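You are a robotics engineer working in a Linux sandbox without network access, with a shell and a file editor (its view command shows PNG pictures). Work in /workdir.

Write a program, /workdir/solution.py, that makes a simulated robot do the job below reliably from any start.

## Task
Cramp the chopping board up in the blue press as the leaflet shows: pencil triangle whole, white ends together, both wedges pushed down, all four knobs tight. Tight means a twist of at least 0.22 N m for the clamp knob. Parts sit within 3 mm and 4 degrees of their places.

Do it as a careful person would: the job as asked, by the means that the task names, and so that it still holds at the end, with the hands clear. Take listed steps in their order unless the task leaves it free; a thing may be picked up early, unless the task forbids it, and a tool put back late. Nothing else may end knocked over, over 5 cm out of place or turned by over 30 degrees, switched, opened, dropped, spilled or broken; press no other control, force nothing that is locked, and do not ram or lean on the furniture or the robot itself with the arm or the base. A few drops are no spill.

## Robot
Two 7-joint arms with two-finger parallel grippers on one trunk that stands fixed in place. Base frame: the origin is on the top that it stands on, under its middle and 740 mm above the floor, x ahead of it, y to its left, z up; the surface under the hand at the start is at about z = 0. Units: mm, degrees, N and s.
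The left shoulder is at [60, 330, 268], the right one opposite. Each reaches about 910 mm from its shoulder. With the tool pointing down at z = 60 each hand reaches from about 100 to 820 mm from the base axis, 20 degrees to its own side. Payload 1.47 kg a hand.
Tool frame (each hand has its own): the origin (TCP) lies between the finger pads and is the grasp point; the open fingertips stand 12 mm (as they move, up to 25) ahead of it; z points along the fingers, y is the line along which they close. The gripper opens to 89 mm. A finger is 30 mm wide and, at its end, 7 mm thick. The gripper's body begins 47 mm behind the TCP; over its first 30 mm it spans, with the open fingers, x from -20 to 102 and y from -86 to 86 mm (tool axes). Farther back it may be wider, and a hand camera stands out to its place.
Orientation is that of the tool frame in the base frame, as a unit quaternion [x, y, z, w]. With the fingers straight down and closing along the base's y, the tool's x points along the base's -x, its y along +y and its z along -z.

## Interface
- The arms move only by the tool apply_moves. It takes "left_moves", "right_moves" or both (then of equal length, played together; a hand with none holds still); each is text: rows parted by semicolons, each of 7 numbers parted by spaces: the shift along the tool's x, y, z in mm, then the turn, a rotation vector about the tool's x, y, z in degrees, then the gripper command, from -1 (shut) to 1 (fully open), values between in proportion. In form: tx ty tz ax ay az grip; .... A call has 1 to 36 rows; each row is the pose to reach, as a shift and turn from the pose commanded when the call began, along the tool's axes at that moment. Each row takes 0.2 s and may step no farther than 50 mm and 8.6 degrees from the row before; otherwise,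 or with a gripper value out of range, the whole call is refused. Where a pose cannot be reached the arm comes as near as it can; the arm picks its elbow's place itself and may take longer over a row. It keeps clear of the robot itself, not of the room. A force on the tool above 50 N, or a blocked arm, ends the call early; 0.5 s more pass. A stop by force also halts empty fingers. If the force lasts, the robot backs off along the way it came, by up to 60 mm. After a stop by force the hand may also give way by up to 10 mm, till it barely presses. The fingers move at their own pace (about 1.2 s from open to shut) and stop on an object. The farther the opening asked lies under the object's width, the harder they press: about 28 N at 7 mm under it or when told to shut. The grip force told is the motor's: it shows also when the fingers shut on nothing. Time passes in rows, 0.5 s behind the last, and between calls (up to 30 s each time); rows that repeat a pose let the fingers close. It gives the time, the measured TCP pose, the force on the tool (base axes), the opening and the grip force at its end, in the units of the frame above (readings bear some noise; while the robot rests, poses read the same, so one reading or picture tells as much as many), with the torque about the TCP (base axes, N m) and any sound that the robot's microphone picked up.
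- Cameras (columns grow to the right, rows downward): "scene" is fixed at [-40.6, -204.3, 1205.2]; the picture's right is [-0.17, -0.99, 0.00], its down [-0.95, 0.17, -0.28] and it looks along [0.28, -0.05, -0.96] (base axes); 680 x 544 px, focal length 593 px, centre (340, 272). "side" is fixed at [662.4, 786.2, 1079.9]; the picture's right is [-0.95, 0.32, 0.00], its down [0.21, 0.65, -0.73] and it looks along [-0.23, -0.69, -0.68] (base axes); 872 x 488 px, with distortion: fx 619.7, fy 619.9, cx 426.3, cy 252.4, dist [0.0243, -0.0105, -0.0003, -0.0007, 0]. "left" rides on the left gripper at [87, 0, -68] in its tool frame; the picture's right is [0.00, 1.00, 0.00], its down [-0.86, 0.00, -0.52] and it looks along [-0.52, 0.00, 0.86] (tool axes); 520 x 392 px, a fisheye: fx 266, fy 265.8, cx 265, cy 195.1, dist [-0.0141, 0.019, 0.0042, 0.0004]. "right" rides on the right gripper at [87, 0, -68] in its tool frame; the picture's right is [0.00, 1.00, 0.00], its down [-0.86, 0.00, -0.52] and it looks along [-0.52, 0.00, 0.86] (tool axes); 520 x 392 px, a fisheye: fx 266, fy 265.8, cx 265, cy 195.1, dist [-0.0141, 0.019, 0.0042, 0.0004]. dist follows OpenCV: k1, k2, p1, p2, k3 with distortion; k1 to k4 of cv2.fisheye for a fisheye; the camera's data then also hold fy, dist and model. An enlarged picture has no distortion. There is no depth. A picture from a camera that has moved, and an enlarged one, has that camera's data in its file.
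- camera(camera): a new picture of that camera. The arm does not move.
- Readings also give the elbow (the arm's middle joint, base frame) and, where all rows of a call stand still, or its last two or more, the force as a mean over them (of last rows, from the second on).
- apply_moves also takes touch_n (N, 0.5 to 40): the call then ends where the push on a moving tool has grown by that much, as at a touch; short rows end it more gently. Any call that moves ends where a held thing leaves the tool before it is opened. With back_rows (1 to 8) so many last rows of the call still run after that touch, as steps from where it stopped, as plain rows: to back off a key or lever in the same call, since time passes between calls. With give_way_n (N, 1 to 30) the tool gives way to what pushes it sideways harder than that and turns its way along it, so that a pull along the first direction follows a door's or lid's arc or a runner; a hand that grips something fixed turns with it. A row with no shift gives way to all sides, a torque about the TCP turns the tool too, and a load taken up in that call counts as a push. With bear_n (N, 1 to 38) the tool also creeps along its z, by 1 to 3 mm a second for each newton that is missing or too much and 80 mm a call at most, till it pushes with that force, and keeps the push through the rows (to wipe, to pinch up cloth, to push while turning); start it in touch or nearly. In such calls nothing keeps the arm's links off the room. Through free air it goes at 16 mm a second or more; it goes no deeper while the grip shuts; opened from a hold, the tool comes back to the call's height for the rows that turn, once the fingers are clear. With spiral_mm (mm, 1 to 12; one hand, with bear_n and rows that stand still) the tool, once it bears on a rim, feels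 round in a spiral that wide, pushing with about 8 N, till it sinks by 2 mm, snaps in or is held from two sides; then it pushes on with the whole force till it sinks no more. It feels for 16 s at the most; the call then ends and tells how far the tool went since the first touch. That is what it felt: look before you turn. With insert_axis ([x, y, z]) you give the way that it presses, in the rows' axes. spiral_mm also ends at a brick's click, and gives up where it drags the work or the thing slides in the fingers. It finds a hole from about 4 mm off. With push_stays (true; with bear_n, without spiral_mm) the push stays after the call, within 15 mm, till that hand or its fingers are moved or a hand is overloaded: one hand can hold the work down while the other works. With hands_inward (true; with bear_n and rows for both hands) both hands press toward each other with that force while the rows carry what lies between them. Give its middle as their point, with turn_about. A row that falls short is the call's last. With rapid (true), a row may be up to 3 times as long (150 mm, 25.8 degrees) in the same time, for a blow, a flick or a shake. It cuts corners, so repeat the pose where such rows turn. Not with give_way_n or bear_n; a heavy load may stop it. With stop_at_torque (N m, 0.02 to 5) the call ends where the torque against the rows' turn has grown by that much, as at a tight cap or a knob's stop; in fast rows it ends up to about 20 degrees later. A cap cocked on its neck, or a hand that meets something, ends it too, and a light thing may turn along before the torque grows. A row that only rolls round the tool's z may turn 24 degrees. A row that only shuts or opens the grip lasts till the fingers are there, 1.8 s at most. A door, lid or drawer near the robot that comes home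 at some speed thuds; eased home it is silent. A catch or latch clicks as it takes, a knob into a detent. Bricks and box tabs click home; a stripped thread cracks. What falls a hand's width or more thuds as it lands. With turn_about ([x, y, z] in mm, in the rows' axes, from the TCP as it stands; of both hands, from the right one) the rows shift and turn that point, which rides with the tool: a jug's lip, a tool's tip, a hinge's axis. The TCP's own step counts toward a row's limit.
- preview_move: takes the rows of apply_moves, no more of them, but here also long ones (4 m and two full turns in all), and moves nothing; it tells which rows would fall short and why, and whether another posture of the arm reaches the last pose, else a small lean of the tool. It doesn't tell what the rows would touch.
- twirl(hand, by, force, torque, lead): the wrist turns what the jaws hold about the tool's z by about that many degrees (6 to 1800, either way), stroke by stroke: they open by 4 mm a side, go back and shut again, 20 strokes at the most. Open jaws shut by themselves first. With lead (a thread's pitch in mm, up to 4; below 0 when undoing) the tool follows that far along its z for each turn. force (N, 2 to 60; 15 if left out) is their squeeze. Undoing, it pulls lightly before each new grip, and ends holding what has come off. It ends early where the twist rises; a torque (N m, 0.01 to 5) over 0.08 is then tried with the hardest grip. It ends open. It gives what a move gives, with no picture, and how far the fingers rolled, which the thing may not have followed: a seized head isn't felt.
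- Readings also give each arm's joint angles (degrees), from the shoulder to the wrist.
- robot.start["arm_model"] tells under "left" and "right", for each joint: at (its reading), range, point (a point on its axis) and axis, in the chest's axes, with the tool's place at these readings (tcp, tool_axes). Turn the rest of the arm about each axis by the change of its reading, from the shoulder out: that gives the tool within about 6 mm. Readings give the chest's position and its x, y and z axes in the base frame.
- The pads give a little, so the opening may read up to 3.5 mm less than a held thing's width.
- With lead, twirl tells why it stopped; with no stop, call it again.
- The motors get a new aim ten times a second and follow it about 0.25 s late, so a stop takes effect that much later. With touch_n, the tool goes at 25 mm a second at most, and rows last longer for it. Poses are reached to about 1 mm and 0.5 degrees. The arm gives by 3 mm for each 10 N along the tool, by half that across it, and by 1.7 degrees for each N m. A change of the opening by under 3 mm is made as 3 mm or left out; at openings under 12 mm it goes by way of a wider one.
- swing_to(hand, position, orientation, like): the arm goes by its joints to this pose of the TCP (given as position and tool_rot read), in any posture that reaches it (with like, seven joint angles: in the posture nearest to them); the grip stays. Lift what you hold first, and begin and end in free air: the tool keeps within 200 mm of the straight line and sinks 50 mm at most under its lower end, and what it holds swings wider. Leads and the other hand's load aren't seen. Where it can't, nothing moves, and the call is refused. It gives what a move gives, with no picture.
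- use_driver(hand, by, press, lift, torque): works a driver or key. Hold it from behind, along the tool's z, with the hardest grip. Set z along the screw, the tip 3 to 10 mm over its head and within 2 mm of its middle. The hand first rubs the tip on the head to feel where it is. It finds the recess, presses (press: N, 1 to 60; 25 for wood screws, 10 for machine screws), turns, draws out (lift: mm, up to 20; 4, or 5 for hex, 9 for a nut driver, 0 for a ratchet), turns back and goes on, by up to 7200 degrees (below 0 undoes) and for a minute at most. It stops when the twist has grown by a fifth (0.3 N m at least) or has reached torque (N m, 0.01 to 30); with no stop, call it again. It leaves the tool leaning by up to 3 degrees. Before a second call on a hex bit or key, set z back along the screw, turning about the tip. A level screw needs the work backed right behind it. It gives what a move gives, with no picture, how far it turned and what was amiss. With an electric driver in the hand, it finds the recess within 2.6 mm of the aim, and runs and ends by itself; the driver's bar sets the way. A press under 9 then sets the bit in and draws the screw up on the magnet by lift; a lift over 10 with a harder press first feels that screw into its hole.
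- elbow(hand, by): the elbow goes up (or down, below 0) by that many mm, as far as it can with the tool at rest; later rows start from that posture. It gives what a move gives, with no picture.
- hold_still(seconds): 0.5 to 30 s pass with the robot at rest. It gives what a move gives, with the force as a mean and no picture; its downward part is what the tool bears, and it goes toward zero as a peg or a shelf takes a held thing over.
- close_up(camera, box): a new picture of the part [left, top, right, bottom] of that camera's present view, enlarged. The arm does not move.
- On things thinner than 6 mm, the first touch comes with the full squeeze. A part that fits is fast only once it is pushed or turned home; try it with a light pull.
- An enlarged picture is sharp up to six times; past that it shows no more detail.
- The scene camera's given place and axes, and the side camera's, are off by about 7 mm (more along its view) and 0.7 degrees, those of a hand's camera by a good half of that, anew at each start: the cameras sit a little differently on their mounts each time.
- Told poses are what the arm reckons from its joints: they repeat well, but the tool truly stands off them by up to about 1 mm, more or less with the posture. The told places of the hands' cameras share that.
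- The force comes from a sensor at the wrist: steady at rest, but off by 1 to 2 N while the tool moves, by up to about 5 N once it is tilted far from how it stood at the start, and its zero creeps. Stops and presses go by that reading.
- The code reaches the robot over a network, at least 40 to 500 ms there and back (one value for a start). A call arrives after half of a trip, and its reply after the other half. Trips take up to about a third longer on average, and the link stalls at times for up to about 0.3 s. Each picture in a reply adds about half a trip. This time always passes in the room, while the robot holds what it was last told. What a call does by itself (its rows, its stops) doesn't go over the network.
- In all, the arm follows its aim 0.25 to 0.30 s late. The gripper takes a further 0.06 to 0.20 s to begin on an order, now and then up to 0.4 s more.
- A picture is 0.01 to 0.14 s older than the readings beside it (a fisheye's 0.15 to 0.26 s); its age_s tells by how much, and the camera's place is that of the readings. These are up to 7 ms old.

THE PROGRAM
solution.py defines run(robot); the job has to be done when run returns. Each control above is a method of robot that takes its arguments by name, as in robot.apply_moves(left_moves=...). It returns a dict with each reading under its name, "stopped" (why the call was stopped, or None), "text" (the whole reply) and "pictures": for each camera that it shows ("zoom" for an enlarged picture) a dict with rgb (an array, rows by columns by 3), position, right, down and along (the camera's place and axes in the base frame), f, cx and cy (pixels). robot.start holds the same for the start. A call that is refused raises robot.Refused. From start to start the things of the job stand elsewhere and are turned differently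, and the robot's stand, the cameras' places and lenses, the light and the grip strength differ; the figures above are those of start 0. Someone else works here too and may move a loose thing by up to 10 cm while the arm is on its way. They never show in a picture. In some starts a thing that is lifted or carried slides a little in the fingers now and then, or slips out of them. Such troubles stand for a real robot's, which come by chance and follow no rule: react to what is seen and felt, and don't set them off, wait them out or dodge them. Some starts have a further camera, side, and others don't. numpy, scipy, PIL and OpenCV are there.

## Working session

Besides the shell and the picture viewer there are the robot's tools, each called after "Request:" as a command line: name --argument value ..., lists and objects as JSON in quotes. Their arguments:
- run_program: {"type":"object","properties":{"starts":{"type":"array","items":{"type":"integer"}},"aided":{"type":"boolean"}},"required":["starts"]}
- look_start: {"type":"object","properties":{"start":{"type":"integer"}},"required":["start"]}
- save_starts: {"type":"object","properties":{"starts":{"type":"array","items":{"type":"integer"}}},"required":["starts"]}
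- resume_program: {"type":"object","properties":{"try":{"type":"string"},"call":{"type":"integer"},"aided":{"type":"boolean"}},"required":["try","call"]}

Start 0 reads:
time: 0.0
left_position: [462.3, -17.5, 360.7]
left_tool_rot: [0.001, 1.0, 0.0, -0.001]
left_force: [0.0, 0.0, 0.0]
left_moment: [0.0, 0.0, 0.0]
left_gripper_width: 89.0
left_grasp_force: 0.0
left_joint angles: [31.7, 11.8, 10.7, 80.8, -2.1, 87.7, -137.8]
left_elbow: [149.0, 264.0, 544.0]
right_position: [68.1, -730.5, 302.6]
right_tool_rot: [0.0, 1.0, 0.0, 0.0]
right_force: [0.0, 0.0, 0.0]
right_moment: [0.0, 0.0, 0.0]
right_gripper_width: 89.0
right_grasp_force: 0.1
right_joint angles: [-87.8, -15.2, -0.9, 120.4, -0.3, 74.8, 91.4]
right_elbow: [58.1, -304.2, 564.9]
chest position: [0.0, -0.0, 268.0]
chest axes: [[1.0, 0.0, 0.0], [0.0, 1.0, 0.0], [0.0, 0.0, 1.0]]
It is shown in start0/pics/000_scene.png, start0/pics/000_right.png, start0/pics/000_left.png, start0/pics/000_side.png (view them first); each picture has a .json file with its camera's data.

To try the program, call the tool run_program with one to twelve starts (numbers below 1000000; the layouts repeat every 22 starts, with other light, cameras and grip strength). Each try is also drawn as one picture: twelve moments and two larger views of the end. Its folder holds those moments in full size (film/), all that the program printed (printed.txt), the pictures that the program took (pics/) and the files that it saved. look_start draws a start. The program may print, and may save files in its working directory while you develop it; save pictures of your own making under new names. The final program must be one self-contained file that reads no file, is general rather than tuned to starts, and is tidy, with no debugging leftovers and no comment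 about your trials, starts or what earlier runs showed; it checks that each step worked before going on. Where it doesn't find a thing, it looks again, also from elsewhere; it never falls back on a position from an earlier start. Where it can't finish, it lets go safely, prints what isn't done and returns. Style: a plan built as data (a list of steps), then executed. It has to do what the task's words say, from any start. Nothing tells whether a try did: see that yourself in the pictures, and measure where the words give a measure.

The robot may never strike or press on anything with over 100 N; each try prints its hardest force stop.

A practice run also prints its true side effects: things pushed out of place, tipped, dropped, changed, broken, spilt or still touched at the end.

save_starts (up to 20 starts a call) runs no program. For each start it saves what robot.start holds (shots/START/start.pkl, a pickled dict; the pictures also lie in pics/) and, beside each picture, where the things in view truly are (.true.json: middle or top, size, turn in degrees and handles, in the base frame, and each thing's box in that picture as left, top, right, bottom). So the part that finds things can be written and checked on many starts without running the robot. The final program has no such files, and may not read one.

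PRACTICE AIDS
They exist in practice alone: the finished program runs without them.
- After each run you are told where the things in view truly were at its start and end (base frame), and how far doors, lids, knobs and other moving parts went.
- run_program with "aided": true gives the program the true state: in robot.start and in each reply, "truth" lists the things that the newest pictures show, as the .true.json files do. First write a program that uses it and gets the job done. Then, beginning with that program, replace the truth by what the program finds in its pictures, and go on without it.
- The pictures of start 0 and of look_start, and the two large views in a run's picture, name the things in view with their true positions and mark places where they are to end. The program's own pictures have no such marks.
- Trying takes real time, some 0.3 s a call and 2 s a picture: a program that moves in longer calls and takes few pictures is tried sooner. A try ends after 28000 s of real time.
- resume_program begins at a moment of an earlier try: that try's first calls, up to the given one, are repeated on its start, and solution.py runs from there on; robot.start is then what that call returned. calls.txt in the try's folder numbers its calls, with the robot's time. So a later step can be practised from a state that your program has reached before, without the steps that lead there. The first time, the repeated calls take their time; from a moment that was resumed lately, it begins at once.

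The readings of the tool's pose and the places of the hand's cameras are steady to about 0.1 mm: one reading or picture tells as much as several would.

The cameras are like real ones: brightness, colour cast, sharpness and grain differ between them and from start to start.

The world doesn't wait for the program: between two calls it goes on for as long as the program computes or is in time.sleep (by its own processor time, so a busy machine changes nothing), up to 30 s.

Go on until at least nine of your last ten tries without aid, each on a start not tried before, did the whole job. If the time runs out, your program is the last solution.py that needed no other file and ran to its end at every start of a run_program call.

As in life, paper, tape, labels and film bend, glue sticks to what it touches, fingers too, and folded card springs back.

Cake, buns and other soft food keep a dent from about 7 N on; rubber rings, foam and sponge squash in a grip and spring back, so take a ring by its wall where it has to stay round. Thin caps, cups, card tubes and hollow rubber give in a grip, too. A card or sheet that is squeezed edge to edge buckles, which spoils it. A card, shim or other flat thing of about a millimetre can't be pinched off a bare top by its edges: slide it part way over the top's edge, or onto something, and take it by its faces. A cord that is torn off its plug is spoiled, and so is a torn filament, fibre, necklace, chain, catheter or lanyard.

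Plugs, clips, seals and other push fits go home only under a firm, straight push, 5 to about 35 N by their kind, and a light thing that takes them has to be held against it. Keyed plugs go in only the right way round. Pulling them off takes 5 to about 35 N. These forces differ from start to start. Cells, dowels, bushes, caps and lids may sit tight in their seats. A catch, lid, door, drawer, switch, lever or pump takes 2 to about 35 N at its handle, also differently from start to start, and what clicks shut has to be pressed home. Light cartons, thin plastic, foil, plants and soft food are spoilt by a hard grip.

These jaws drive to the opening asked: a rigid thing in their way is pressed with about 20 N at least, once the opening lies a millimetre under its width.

```bash
cd /workdir; ls -laR . | head -50; cat start0/pics/*.json | head -150; nproc; free -g; python3 -V; pip list 2>/dev/null
```

```text
.:
total 16
drwxr-xr-x  4 agent agent 4096 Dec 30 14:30 .
drwxr-xr-x 22 root  root  4096 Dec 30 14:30 ..
drwxr-xr-x  2 agent agent 4096 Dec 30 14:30 pics
drwxr-xr-x  3 agent agent 4096 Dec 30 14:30 start0

./pics:
total 8
drwxr-xr-x 2 agent agent 4096 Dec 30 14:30 .
drwxr-xr-x 4 agent agent 4096 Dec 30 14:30 ..

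./start0:
total 12
drwxr-xr-x 3 agent agent 4096 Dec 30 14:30 .
drwxr-xr-x 4 agent agent 4096 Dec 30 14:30 ..
drwxr-xr-x 2 agent agent 4096 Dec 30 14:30 pics

./start0/pics:
total 1644
drwxr-xr-x 2 agent agent   4096 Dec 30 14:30 .
drwxr-xr-x 3 agent agent   4096 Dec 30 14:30 ..
-rw-r--r-- 1 agent agent    268 Jan  1  1970 000_left.json
-rw-r--r-- 1 agent agent 323850 Jan  1  1970 000_left.png
-rw-r--r-- 1 agent agent    269 Jan  1  1970 000_right.json
-rw-r--r-- 1 agent agent 279532 Jan  1  1970 000_right.png
-rw-r--r-- 1 agent agent    196 Jan  1  1970 000_scene.json
-rw-r--r-- 1 agent agent 483922 Jan  1  1970 000_scene.png
-rw-r--r-- 1 agent agent    275 Jan  1  1970 000_side.json
-rw-r--r-- 1 agent agent 558760 Jan  1  1970 000_side.png
{"position": [376.1, -17.3, 428.7], "right": [0.0004, 1.0, -0.0016], "down": [0.8566, 0.0005, 0.5161], "along": [0.5161, -0.0016, -0.8566], "f": 266.0, "cx": 265.0, "cy": 195.1, "fy": 265.8, "dist": [-0.0141, 0.019, 0.0042, 0.0004], "model": "fisheye", "age_s": 0.253}{"position": [-18.5, -731.2, 370.6], "right": [-0.001, 1.0, -0.0015], "down": [0.8556, 0.0015, 0.5176], "along": [0.5176, -0.0008, -0.8556], "f": 266.0, "cx": 265.0, "cy": 195.1, "fy": 265.8, "dist": [-0.0141, 0.019, 0.0042, 0.0004], "model": "fisheye", "age_s": 0.243}{"position": [-40.6, -204.3, 1205.2], "right": [-0.172, -0.9851, 0.0], "down": [-0.9451, 0.165, -0.2819], "along": [0.2777, -0.0485, -0.9594], "f": 592.7, "cx": 340.0, "cy": 272.0, "age_s": 0.081}{"position": [662.4, 786.2, 1079.9], "right": [-0.9491, 0.3151, 0.0], "down": [0.2147, 0.6466, -0.732], "along": [-0.2306, -0.6947, -0.6813], "f": 619.7, "cx": 426.3, "cy": 252.4, "fy": 619.9, "dist": [0.0243, -0.0105, -0.0003, -0.0007, 0], "model": "radial", "age_s": 0.088}2
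               total        used        free      shared  buff/cache   available
Mem:               3           0           3           0           0           3
Swap:              0           0           0
Python 3.13.15
```

View /workdir/start0/pics/000_scene.png

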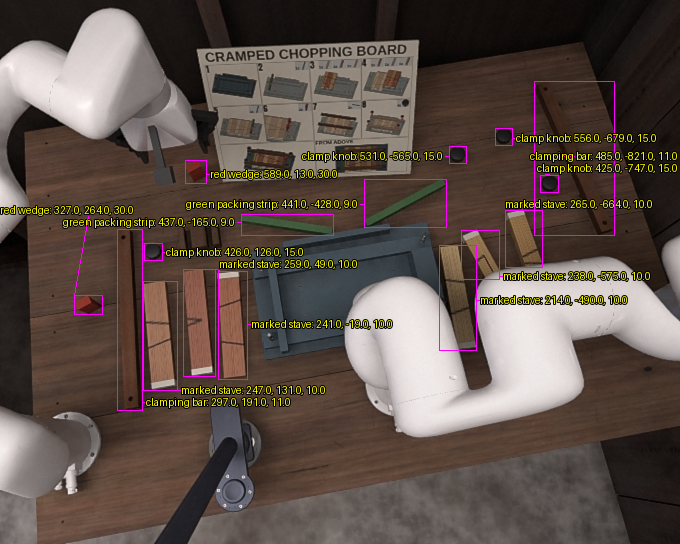

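View /workdir/start0/pics/000_left.png

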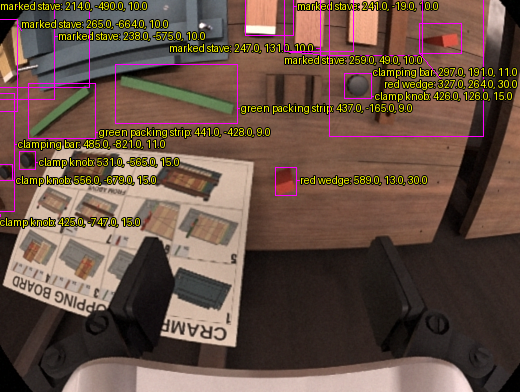

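View /workdir/start0/pics/000_right.png

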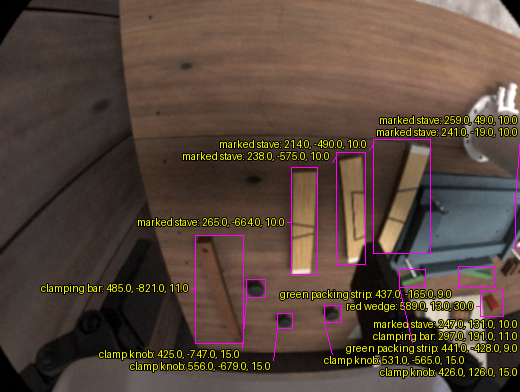

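View /workdir/start0/pics/000_side.png

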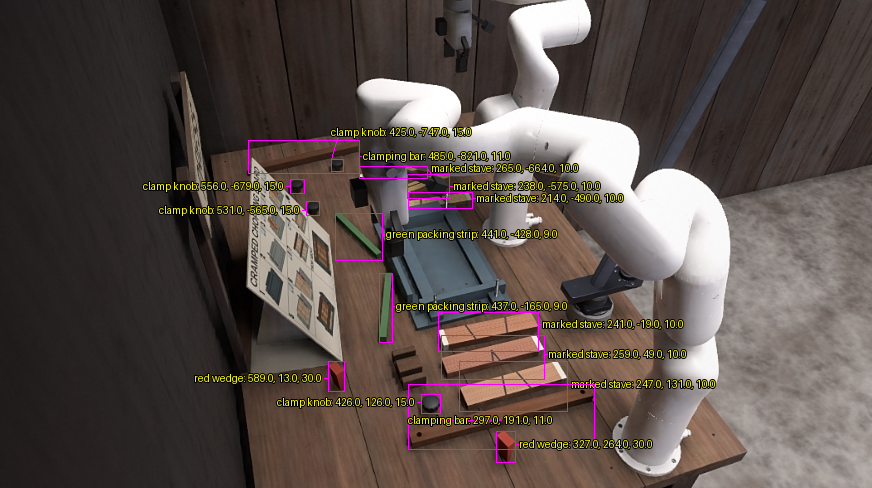

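Request:
save_starts --starts '[0,1,2,3,4,5,6,7,8,9,10,11,12,13,14,15,16,17,18,19]'

```text
shots/0: start.pkl, pics/000_scene.true.json, pics/000_right.true.json, pics/000_left.true.json, pics/000_side.true.json
shots/1: start.pkl, pics/000_scene.true.json, pics/000_right.true.json, pics/000_left.true.json, pics/000_side.true.json
shots/2: start.pkl, pics/000_scene.true.json, pics/000_right.true.json, pics/000_left.true.json, pics/000_side.true.json
shots/3: start.pkl, pics/000_scene.true.json, pics/000_right.true.json, pics/000_left.true.json, pics/000_side.true.json
shots/4: start.pkl, pics/000_scene.true.json, pics/000_right.true.json, pics/000_left.true.json, pics/000_side.true.json
shots/5: start.pkl, pics/000_scene.true.json, pics/000_right.true.json, pics/000_left.true.json, pics/000_side.true.json
shots/6: start.pkl, pics/000_scene.true.json, pics/000_right.true.json, pics/000_left.true.json, pics/000_side.true.json
shots/7: start.pkl, pics/000_scene.true.json, pics/000_right.true.json, pics/000_left.true.json, pics/000_side.true.json
shots/8: start.pkl, pics/000_scene.true.json, pics/000_right.true.json, pics/000_left.true.json, pics/000_side.true.json
shots/9: start.pkl, pics/000_scene.true.json, pics/000_right.true.json, pics/000_left.true.json, pics/000_side.true.json
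shots/10: start.pkl, pics/000_scene.true.json, pics/000_right.true.json, pics/000_left.true.json, pics/000_side.true.json
shots/11: start.pkl, pics/000_scene.true.json, pics/000_right.true.json, pics/000_left.true.json, pics/000_side.true.json
shots/12: start.pkl, pics/000_scene.true.json, pics/000_right.true.json, pics/000_left.true.json, pics/000_side.true.json
shots/13: start.pkl, pics/000_scene.true.json, pics/000_right.true.json, pics/000_left.true.json, pics/000_side.true.json
shots/14: start.pkl, pics/000_scene.true.json, pics/000_right.true.json, pics/000_left.true.json, pics/000_side.true.json
shots/15: start.pkl, pics/000_scene.true.json, pics/000_right.true.json, pics/000_left.true.json, pics/000_side.true.json
shots/16: start.pkl, pics/000_scene.true.json, pics/000_right.true.json, pics/000_left.true.json, pics/000_side.true.json
shots/17: start.pkl, pics/000_scene.true.json, pics/000_right.true.json, pics/000_left.true.json, pics/000_side.true.json
shots/18: start.pkl, pics/000_scene.true.json, pics/000_right.true.json, pics/000_left.true.json, pics/000_side.true.json
shots/19: start.pkl, pics/000_scene.true.json, pics/000_right.true.json, pics/000_left.true.json, pics/000_side.true.json
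```

```bash
cd /workdir; cat > solution.py <<'EOF'
import numpy as np, pickle
from PIL import Image
def run(robot):
    s = robot.start
    print({k:(v if k not in('pictures',) else list(v)) for k,v in s.items()})
    for i,(cam,box) in enumerate([('scene',[195,35,425,185]),('scene',[200,55,310,145]),('scene',[305,50,415,140]),('scene',[215,125,405,185]),('scene',[245,215,445,365]),('scene',[110,210,260,410]),('left',[0,140,260,350])]):
        r = robot.close_up(camera=cam, box=box)
        print(r['text'], {k:(v if k!='rgb' else v.shape) for k,v in r['pictures']['zoom'].items()})
EOF
```

```text
(no output)
```

Request:
run_program --starts '[0]' --aided true

```text
start 0: the program ran to its end; ended at 1 s after 7 calls; force stops 0; side effects: none; picture: runs/002_start0/film.png
truly, at the start (base frame, mm): marked stave middle [238.0, -575.0, 10.0], turned 104.0 degrees; marked stave middle [241.0, -19.0, 10.0], turned 86.0 degrees; marked stave middle [214.0, -490.0, 10.0], turned -94.0 degrees; marked stave middle [247.0, 131.0, 10.0], turned -90.0 degrees; marked stave middle [265.0, -664.0, 10.0], turned 93.0 degrees; marked stave middle [259.0, 49.0, 10.0], turned -91.0 degrees; green packing strip middle [437.0, -165.0, 9.0], turned -19.0 degrees; clamping bar middle [297.0, 191.0, 11.0], turned -2.0 degrees; red wedge middle [589.0, 13.0, 30.0], turned 21.0 degrees; green packing strip middle [441.0, -428.0, 9.0], turned 19.0 degrees; clamping bar middle [485.0, -821.0, 11.0], turned -174.0 degrees; red wedge middle [327.0, 264.0, 30.0], turned -160.0 degrees; clamp knob middle [425.0, -747.0, 15.0], turned 9.0 degrees; clamp knob middle [531.0, -565.0, 15.0], turned 93.0 degrees; clamp knob middle [556.0, -679.0, 15.0], turned -150.0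 degrees; clamp knob middle [426.0, 126.0, 15.0], turned -119.0 degrees
truly, at the end (base frame, mm): marked stave middle [238.0, -575.0, 10.0], turned 104.0 degrees; marked stave middle [241.0, -19.0, 10.0], turned 86.0 degrees; marked stave middle [214.0, -490.0, 10.0], turned -94.0 degrees; marked stave middle [247.0, 131.0, 10.0], turned -90.0 degrees; marked stave middle [265.0, -664.0, 10.0], turned 93.0 degrees; marked stave middle [259.0, 49.0, 10.0], turned -91.0 degrees; green packing strip middle [437.0, -165.0, 9.0], turned -19.0 degrees; clamping bar middle [297.0, 191.0, 11.0], turned -2.0 degrees; red wedge middle [589.0, 13.0, 30.0], turned 21.0 degrees; green packing strip middle [441.0, -428.0, 9.0], turned 19.0 degrees; clamping bar middle [485.0, -821.0, 11.0], turned -174.0 degrees; red wedge middle [327.0, 264.0, 30.0], turned -160.0 degrees; clamp knob middle [425.0, -747.0, 15.0], turned 9.0 degrees; clamp knob middle [531.0, -565.0, 15.0], turned 93.0 degrees; clamp knob middle [556.0, -679.0, 15.0], turned -150.0 degrees; clamp knob middle [426.0, 126.0, 15.0], turned -119.0 degrees
30.4, 184.5]], 'axis': [[0.0, 0.0, 1.0], [0.9993, 0.0385, 0.0], [-0.0101, 0.2627, 0.9648], [0.9997, 0.0232, 0.0042], [0.0235, -0.9648, -0.2621], [0.9997, 0.0244, -0.0001], [-0.0001, 0.0001, -1.0]], 'slides': [False, False, False, False, False, False, False], 'tcp': [68.2, -730.4, 34.7], 'tool_axes': [[-1.0, 0.0002, 0.0001], [0.0002, 1.0, 0.0001], [-0.0001, 0.0001, -1.0]]}}}
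2.96 times; it has an f, cx and cy of its own {'position': array([ -40.6, -204.3, 1205.2]), 'right': array([-0.172 , -0.9851,  0.    ]), 'down': array([-0.9451,  0.165 , -0.2819]), 'along': array([ 0.2777, -0.0485, -0.9594]), 'f': 1752.3, 'cx': 428.7, 'cy': 751.0, 'age_s': 0.094, 'rgb': (544, 680, 3)}
6.04 times; it has an f, cx and cy of its own {'position': array([ -40.6, -204.3, 1205.2]), 'right': array([-0.172 , -0.9851,  0.    ]), 'down': array([-0.9451,  0.165 , -0.2819]), 'along': array([ 0.2777, -0.0485, -0.9594]), 'f': 3582.5, 'cx': 853.8, 'cy': 1311.6, 'age_s': 0.082, 'rgb': (544, 680, 3)}
6.04 times; it has an f, cx and cy of its own {'position': array([ -40.6, -204.3, 1205.2]), 'right': array([-0.172 , -0.9851,  0.    ]), 'down': array([-0.9451,  0.165 , -0.2819]), 'along': array([ 0.2777, -0.0485, -0.9594]), 'f': 3582.5, 'cx': 219.1, 'cy': 1341.9, 'age_s': 0.082, 'rgb': (544, 680, 3)}
3.58 times; it has an f, cx and cy of its own {'position': array([ -40.6, -204.3, 1205.2]), 'right': array([-0.172 , -0.9851,  0.    ]), 'down': array([-0.9451,  0.165 , -0.2819]), 'along': array([ 0.2777, -0.0485, -0.9594]), 'f': 2121.2, 'cx': 447.4, 'cy': 690.7, 'age_s': 0.092, 'rgb': (544, 680, 3)}
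3.40 times; it has an f, cx and cy of its own {'position': array([ -40.6, -204.3, 1205.2]), 'right': array([-0.172 , -0.9851,  0.    ]), 'down': array([-0.9451,  0.165 , -0.2819]), 'along': array([ 0.2777, -0.0485, -0.9594]), 'f': 2015.2, 'cx': 323.0, 'cy': 210.8, 'age_s': 0.08, 'rgb': (544, 680, 3)}
2.72 times; it has an f, cx and cy of its own {'position': array([ -40.6, -204.3, 1205.2]), 'right': array([-0.172 , -0.9851,  0.    ]), 'down': array([-0.9451,  0.165 , -0.2819]), 'along': array([ 0.2777, -0.0485, -0.9594]), 'f': 1612.1, 'cx': 761.6, 'cy': 168.6, 'age_s': 0.1, 'rgb': (544, 680, 3)}
0.79 times; it has an f, cx and cy of its own {'position': array([376.1, -17.3, 428.7]), 'right': array([ 4.0e-04,  1.0e+00, -1.6e-03]), 'down': array([8.565e-01, 5.000e-04, 5.161e-01]), 'along': array([ 0.5161, -0.0017, -0.8566]), 'f': 210.8, 'cx': 451.8, 'cy': 67.8, 'age_s': 0.25, 'rgb': (520, 520, 3)}
```

```bash
cd /workdir; ls -R runs/ | head -60; cat runs/002_start0/printed.txt | head -c 9000; cat runs/002_start0/calls.txt; cat shots/0/pics/000_scene.true.json
```

```text
runs/:
002_start0

runs/002_start0:
calls.txt
film
film.png
pics
printed.txt
solution.py

runs/002_start0/film:
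00_0s.png
01_0s.png
02_0s.png
03_0s.png
04_0s.png
05_0s.png
06_1s.png
07_1s.png
08_1s.png
09_1s.png
10_1s.png
11_1s.png

runs/002_start0/pics:
000_left.json
000_left.png
000_right.json
000_right.png
000_scene.json
000_scene.png
000_side.json
000_side.png
001_zoom.json
001_zoom.png
002_zoom.json
002_zoom.png
003_zoom.json
003_zoom.png
004_zoom.json
004_zoom.png
005_zoom.json
005_zoom.png
006_zoom.json
006_zoom.png
007_zoom.json
007_zoom.png
{'stopped': None, 'text': 'time: 0.0\nleft_position: [462.3, -17.5, 360.7]\nleft_tool_rot: [0.001, 1.0, 0.0, -0.001]\nleft_force: [0.0, 0.0, 0.0]\nleft_moment: [0.0, 0.0, 0.0]\nleft_gripper_width: 89.0\nleft_grasp_force: 0.0\nleft_joint angles: [31.7, 11.8, 10.7, 80.8, -2.1, 87.7, -137.8]\nleft_elbow: [149.0, 264.0, 544.0]\nright_position: [68.1, -730.5, 302.6]\nright_tool_rot: [0.0, 1.0, 0.0, 0.0]\nright_force: [0.0, 0.0, 0.0]\nright_moment: [0.0, 0.0, 0.0]\nright_gripper_width: 89.0\nright_grasp_force: 0.1\nright_joint angles: [-87.8, -15.2, -0.9, 120.4, -0.3, 74.8, 91.4]\nright_elbow: [58.1, -304.2, 564.9]\nchest position: [0.0, -0.0, 268.0]\nchest axes: [[1.0, 0.0, 0.0], [0.0, 1.0, 0.0], [0.0, 0.0, 1.0]]', 'time': 0.0, 'left_position': [462.3, -17.5, 360.7], 'left_tool_rot': [0.001, 1.0, 0.0, -0.001], 'left_force': [0.0, 0.0, 0.0], 'left_moment': [0.0, 0.0, 0.0], 'left_gripper_width': 89.0, 'left_grasp_force': 0.0, 'left_joint angles': [31.7, 11.8, 10.7, 80.8, -2.1, 87.7, -137.8], 'left_elbow': [149.0, 264.0, 544.0], 'right_position': [68.1, -730.5, 302.6], 'right_tool_rot': [0.0, 1.0, 0.0, 0.0], 'right_force': [0.0, 0.0, 0.0], 'right_moment': [0.0, 0.0, 0.0], 'right_gripper_width': 89.0, 'right_grasp_force': 0.1, 'right_joint angles': [-87.8, -15.2, -0.9, 120.4, -0.3, 74.8, 91.4], 'right_elbow': [58.1, -304.2, 564.9], 'chest position':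 [0.0, -0.0, 268.0], 'chest axes': [[1.0, 0.0, 0.0], [0.0, 1.0, 0.0], [0.0, 0.0, 1.0]], 'truth': [{'name': 'marked stave', 'centre': [238.0, -575.0, 10.0], 'size': [34.0, 220.0, 20.0], 'yaw': 104.0, 'tilt': 0, 'foot_top_z': [0.0, 20.0]}, {'name': 'marked stave', 'centre': [241.0, -19.0, 10.0], 'size': [44.0, 220.0, 20.0], 'yaw': 86.0, 'tilt': 0, 'foot_top_z': [0.0, 20.0]}, {'name': 'marked stave', 'centre': [214.0, -490.0, 10.0], 'size': [38.0, 220.0, 20.0], 'yaw': -94.0, 'tilt': 0, 'foot_top_z': [0.0, 20.0]}, {'name': 'marked stave', 'centre': [247.0, 131.0, 10.0], 'size': [46.0, 220.0, 20.0], 'yaw': -90.0, 'tilt': 0, 'foot_top_z': [0.0, 20.0]}, {'name': 'marked stave', 'centre': [265.0, -664.0, 10.0], 'size': [36.0, 220.0, 20.0], 'yaw': 93.0, 'tilt': 0, 'foot_top_z': [0.0, 20.0]}, {'name': 'marked stave', 'centre': [259.0, 49.0, 10.0], 'size': [42.0, 220.0, 20.0], 'yaw': -91.0, 'tilt': 0, 'foot_top_z': [0.0, 20.0]}, {'name': 'green packing strip', 'centre': [437.0, -165.0, 9.0], 'size': [16.0, 200.0, 18.0], 'yaw': -19.0, 'tilt': 0, 'foot_top_z': [0.0, 18.0]}, {'name': 'clamping bar', 'centre': [297.0, 191.0, 11.0], 'size': [380.0, 28.0, 22.0], 'yaw': -2.0, 'tilt': 0, 'foot_top_z': [0.0, 22.0]}, {'name': 'red wedge', 'centre': [589.0, 13.0, 30.0], 'size': [18.0, 30.0, 60.0], 'yaw': 21.0, 'tilt': 0, 'foot_top_z': [0.0, 60.0]}, {'name': 'green packing strip', 'centre': [441.0, -428.0, 9.0], 'size': [16.0, 200.0, 18.0], 'yaw': 19.0, 'tilt': 0, 'foot_top_z': [0.0, 18.0]}, {'name': 'clamping bar', 'centre': [485.0, -821.0, 11.0], 'size': [380.0, 28.0, 22.0], 'yaw': -174.0, 'tilt': 0, 'foot_top_z': [0.0, 22.0]}, {'name': 'red wedge', 'centre': [327.0, 264.0, 30.0], 'size': [18.0, 30.0, 60.0], 'yaw': -160.0, 'tilt': 0, 'foot_top_z': [0.0, 60.0]}, {'name': 'clamp knob', 'centre':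 [425.0, -747.0, 15.0], 'size': [35.0, 35.0, 30.0], 'yaw': 9.0, 'tilt': 0, 'foot_top_z': [0.0, 30.0]}, {'name': 'clamp knob', 'centre': [531.0, -565.0, 15.0], 'size': [35.0, 35.0, 30.0], 'yaw': 93.0, 'tilt': 0, 'foot_top_z': [0.0, 30.0]}, {'name': 'clamp knob', 'centre': [556.0, -679.0, 15.0], 'size': [35.0, 35.0, 30.0], 'yaw': -150.0, 'tilt': 0, 'foot_top_z': [0.0, 30.0]}, {'name': 'clamp knob', 'centre': [426.0, 126.0, 15.0], 'size': [35.0, 35.0, 30.0], 'yaw': -119.0, 'tilt': 0, 'foot_top_z': [0.0, 30.0]}], 'pictures': ['scene', 'right', 'left', 'side'], 'arm_model': {'left': {'at': [31.66, 11.76, 10.73, 80.82, -2.1, 87.67, -137.81], 'range': [[-175.0, 175.0], [-116.0, 118.0], [-175.0, 175.0], [-3.0, 181.0], [-175.0, 175.0], [-95.0, 178.0], [-175.0, 175.0]], 'point': [[60.0, 330.0, 0.0], [60.0, 330.0, 0.0], [110.8, 298.6, 286.9], [148.7, 263.8, 276.4], [406.3, 33.7, 339.5], [406.3, 33.7, 339.5], [462.4, -17.4, 242.4]], 'axis': [[0.0, 0.0, -1.0], [0.5249, 0.8512, 0.0], [-0.1735, 0.107, -0.979], [0.6708, 0.7406, -0.0379], [-0.7395, 0.6719, 0.0416], [0.6724, 0.7402, -0.0013], [0.0016, 0.0003, 1.0]], 'slides': [False, False, False, False, False, False, False], 'tcp': [462.2, -17.5, 92.6], 'tool_axes': [[-1.0, 0.0011, 0.0016], [0.0011, 1.0, -0.0003], [-0.0016, -0.0003, -1.0]]}, 'right': {'at': [-87.79, -15.24, -0.91, 120.43, -0.25, 74.81, 91.41], 'range': [[-175.0, 175.0], [-116.0, 118.0], [-175.0, 175.0], [-3.0, 181.0], [-175.0, 175.0], [-95.0, 178.0], [-175.0, 175.0]], 'point': [[60.0, -330.0, 0.0], [60.0, -330.0, 0.0], [57.0, -253.0, 282.7], [58.2, -303.7, 296.5], [66.4, -654.4, 281.5], [66.4, -654.4, 281.5], [68.2, -730.4, 184.5]], 'axis': [[0.0, 0.0, 1.0], [0.9993, 0.0385, 0.0], [-0.0101, 0.2627, 0.9648], [0.9997, 0.0232, 0.0042], [0.0235, -0.9648, -0.2621], [0.9997, 0.0244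, -0.0001], [-0.0001, 0.0001, -1.0]], 'slides': [False, False, False, False, False, False, False], 'tcp': [68.2, -730.4, 34.7], 'tool_axes': [[-1.0, 0.0002, 0.0001], [0.0002, 1.0, 0.0001], [-0.0001, 0.0001, -1.0]]}}}
2.96 times; it has an f, cx and cy of its own {'position': array([ -40.6, -204.3, 1205.2]), 'right': array([-0.172 , -0.9851,  0.    ]), 'down': array([-0.9451,  0.165 , -0.2819]), 'along': array([ 0.2777, -0.0485, -0.9594]), 'f': 1752.3, 'cx': 428.7, 'cy': 751.0, 'age_s': 0.094, 'rgb': (544, 680, 3)}
6.04 times; it has an f, cx and cy of its own {'position': array([ -40.6, -204.3, 1205.2]), 'right': array([-0.172 , -0.9851,  0.    ]), 'down': array([-0.9451,  0.165 , -0.2819]), 'along': array([ 0.2777, -0.0485, -0.9594]), 'f': 3582.5, 'cx': 853.8, 'cy': 1311.6, 'age_s': 0.082, 'rgb': (544, 680, 3)}
6.04 times; it has an f, cx and cy of its own {'position': array([ -40.6, -204.3, 1205.2]), 'right': array([-0.172 , -0.9851,  0.    ]), 'down': array([-0.9451,  0.165 , -0.2819]), 'along': array([ 0.2777, -0.0485, -0.9594]), 'f': 3582.5, 'cx': 219.1, 'cy': 1341.9, 'age_s': 0.082, 'rgb': (544, 680, 3)}
3.58 times; it has an f, cx and cy of its own {'position': array([ -40.6, -204.3, 1205.2]), 'right': array([-0.172 , -0.9851,  0.    ]), 'down': array([-0.9451,  0.165 , -0.2819]), 'along': array([ 0.2777, -0.0485, -0.9594]), 'f': 2121.2, 'cx': 447.4, 'cy': 690.7, 'age_s': 0.092, 'rgb': (544, 680, 3)}
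3.40 times; it has an f, cx and cy of its own {'position': array([ -40.6, -204.3, 1205.2]), 'right': array([-0.172 , -0.9851,  0.    ]), 'down': array([-0.9451,  0.165 , -0.2819]), 'along': array([ 0.2777, -0.0485, -0.9594]), 'f': 2015.2, 'cx': 323.0, 'cy': 210.8, 'age_s': 0.08, 'rgb': (544, 680, 3)}
2.72 times; it has an f, cx and cy of its own {'position': array([ -40.6, -204.3, 1205.2]), 'right': array([-0.172 , -0.9851,  0.    ]), 'down': array([-0.9451,  0.165 , -0.2819]), 'along': array([ 0.2777, -0.0485, -0.9594]), 'f': 1612.1, 'cx': 761.6, 'cy': 168.6, 'age_s': 0.1, 'rgb': (544, 680, 3)}
0.79 times; it has an f, cx and cy of its own {'position': array([376.1, -17.3, 428.7]), 'right': array([ 4.0e-04,  1.0e+00, -1.6e-03]), 'down': array([8.565e-01, 5.000e-04, 5.161e-01]), 'along': array([ 0.5161, -0.0017, -0.8566]), 'f': 210.8, 'cx': 451.8, 'cy': 67.8, 'age_s': 0.25, 'rgb': (520, 520, 3)}
1 0.1 s close_up
2 0.2 s close_up
3 0.3 s close_up
4 0.4 s close_up
5 0.5 s close_up
6 0.7 s close_up
7 0.8 s close_up
{"time_s": 0.0, "things": [{"name": "marked stave", "centre": [238.0, -575.0, 10.0], "size": [34.0, 220.0, 20.0], "yaw": 104.0, "tilt": 0, "foot_top_z": [0.0, 20.0], "box": [461, 230, 499, 279]}, {"name": "marked stave", "centre": [241.0, -19.0, 10.0], "size": [44.0, 220.0, 20.0], "yaw": 86.0, "tilt": 0, "foot_top_z": [0.0, 20.0], "box": [218, 271, 247, 379]}, {"name": "marked stave", "centre": [214.0, -490.0, 10.0], "size": [38.0, 220.0, 20.0], "yaw": -94.0, "tilt": 0, "foot_top_z": [0.0, 20.0], "box": [439, 245, 476, 350]}, {"name": "marked stave", "centre": [247.0, 131.0, 10.0], "size": [46.0, 220.0, 20.0], "yaw": -90.0, "tilt": 0, "foot_top_z": [0.0, 20.0], "box": [143, 281, 177, 390]}, {"name": "marked stave", "centre": [265.0, -664.0, 10.0], "size": [36.0,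 220.0, 20.0], "yaw": 93.0, "tilt": 0, "foot_top_z": [0.0, 20.0], "box": [505, 210, 542, 267]}, {"name": "marked stave", "centre": [259.0, 49.0, 10.0], "size": [42.0, 220.0, 20.0], "yaw": -91.0, "tilt": 0, "foot_top_z": [0.0, 20.0], "box": [183, 269, 215, 376]}, {"name": "green packing strip", "centre": [437.0, -165.0, 9.0], "size": [16.0, 200.0, 18.0], "yaw": -19.0, "tilt": 0, "foot_top_z": [0.0, 18.0], "box": [241, 214, 333, 235]}, {"name": "clamping bar", "centre": [297.0, 191.0, 11.0], "size": [380.0, 28.0, 22.0], "yaw": -2.0, "tilt": 0, "foot_top_z": [0.0, 22.0], "box": [117, 229, 142, 410]}, {"name": "red wedge", "centre": [589.0, 13.0, 30.0], "size": [18.0, 30.0, 60.0], "yaw": 21.0, "tilt": 0, "foot_top_z": [0.0, 60.0], "box": [185, 160, 206, 183]}, {"name": "green packing strip", "centre": [441.0, -428.0, 9.0], "size": [16.0, 200.0, 18.0], "yaw": 19.0, "tilt": 0, "foot_top_z": [0.0, 18.0], "box": [364, 179, 446, 227]}, {"name": "clamping bar", "centre": [485.0, -821.0, 11.0], "size": [380.0, 28.0, 22.0], "yaw": -174.0, "tilt": 0, "foot_top_z": [0.0, 22.0], "box": [534, 81, 614, 235]}, {"name": "red wedge", "centre": [327.0, 264.0, 30.0], "size": [18.0, 30.0, 60.0], "yaw": -160.0, "tilt": 0, "foot_top_z": [0.0, 60.0], "box": [74, 295, 102, 314]}, {"name": "clamp knob", "centre": [425.0, -747.0, 15.0], "size": [35.0, 35.0, 30.0], "yaw": 9.0, "tilt": 0, "foot_top_z": [0.0, 30.0], "box": [540, 175, 558, 192]}, {"name": "clamp knob", "centre": [531.0, -565.0, 15.0], "size": [35.0, 35.0, 30.0], "yaw": 93.0, "tilt": 0, "foot_top_z": [0.0, 30.0], "box": [449, 146, 466, 163]}, {"name": "clamp knob", "centre": [556.0, -679.0, 15.0], "size": [35.0, 35.0, 30.0], "yaw": -150.0, "tilt": 0, "foot_top_z": [0.0, 30.0], "box": [495, 128, 512, 145]}, {"name": "clamp knob", "centre":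 [426.0, 126.0, 15.0], "size": [35.0, 35.0, 30.0], "yaw": -119.0, "tilt": 0, "foot_top_z": [0.0, 30.0], "box": [144, 243, 162, 260]}]}
```

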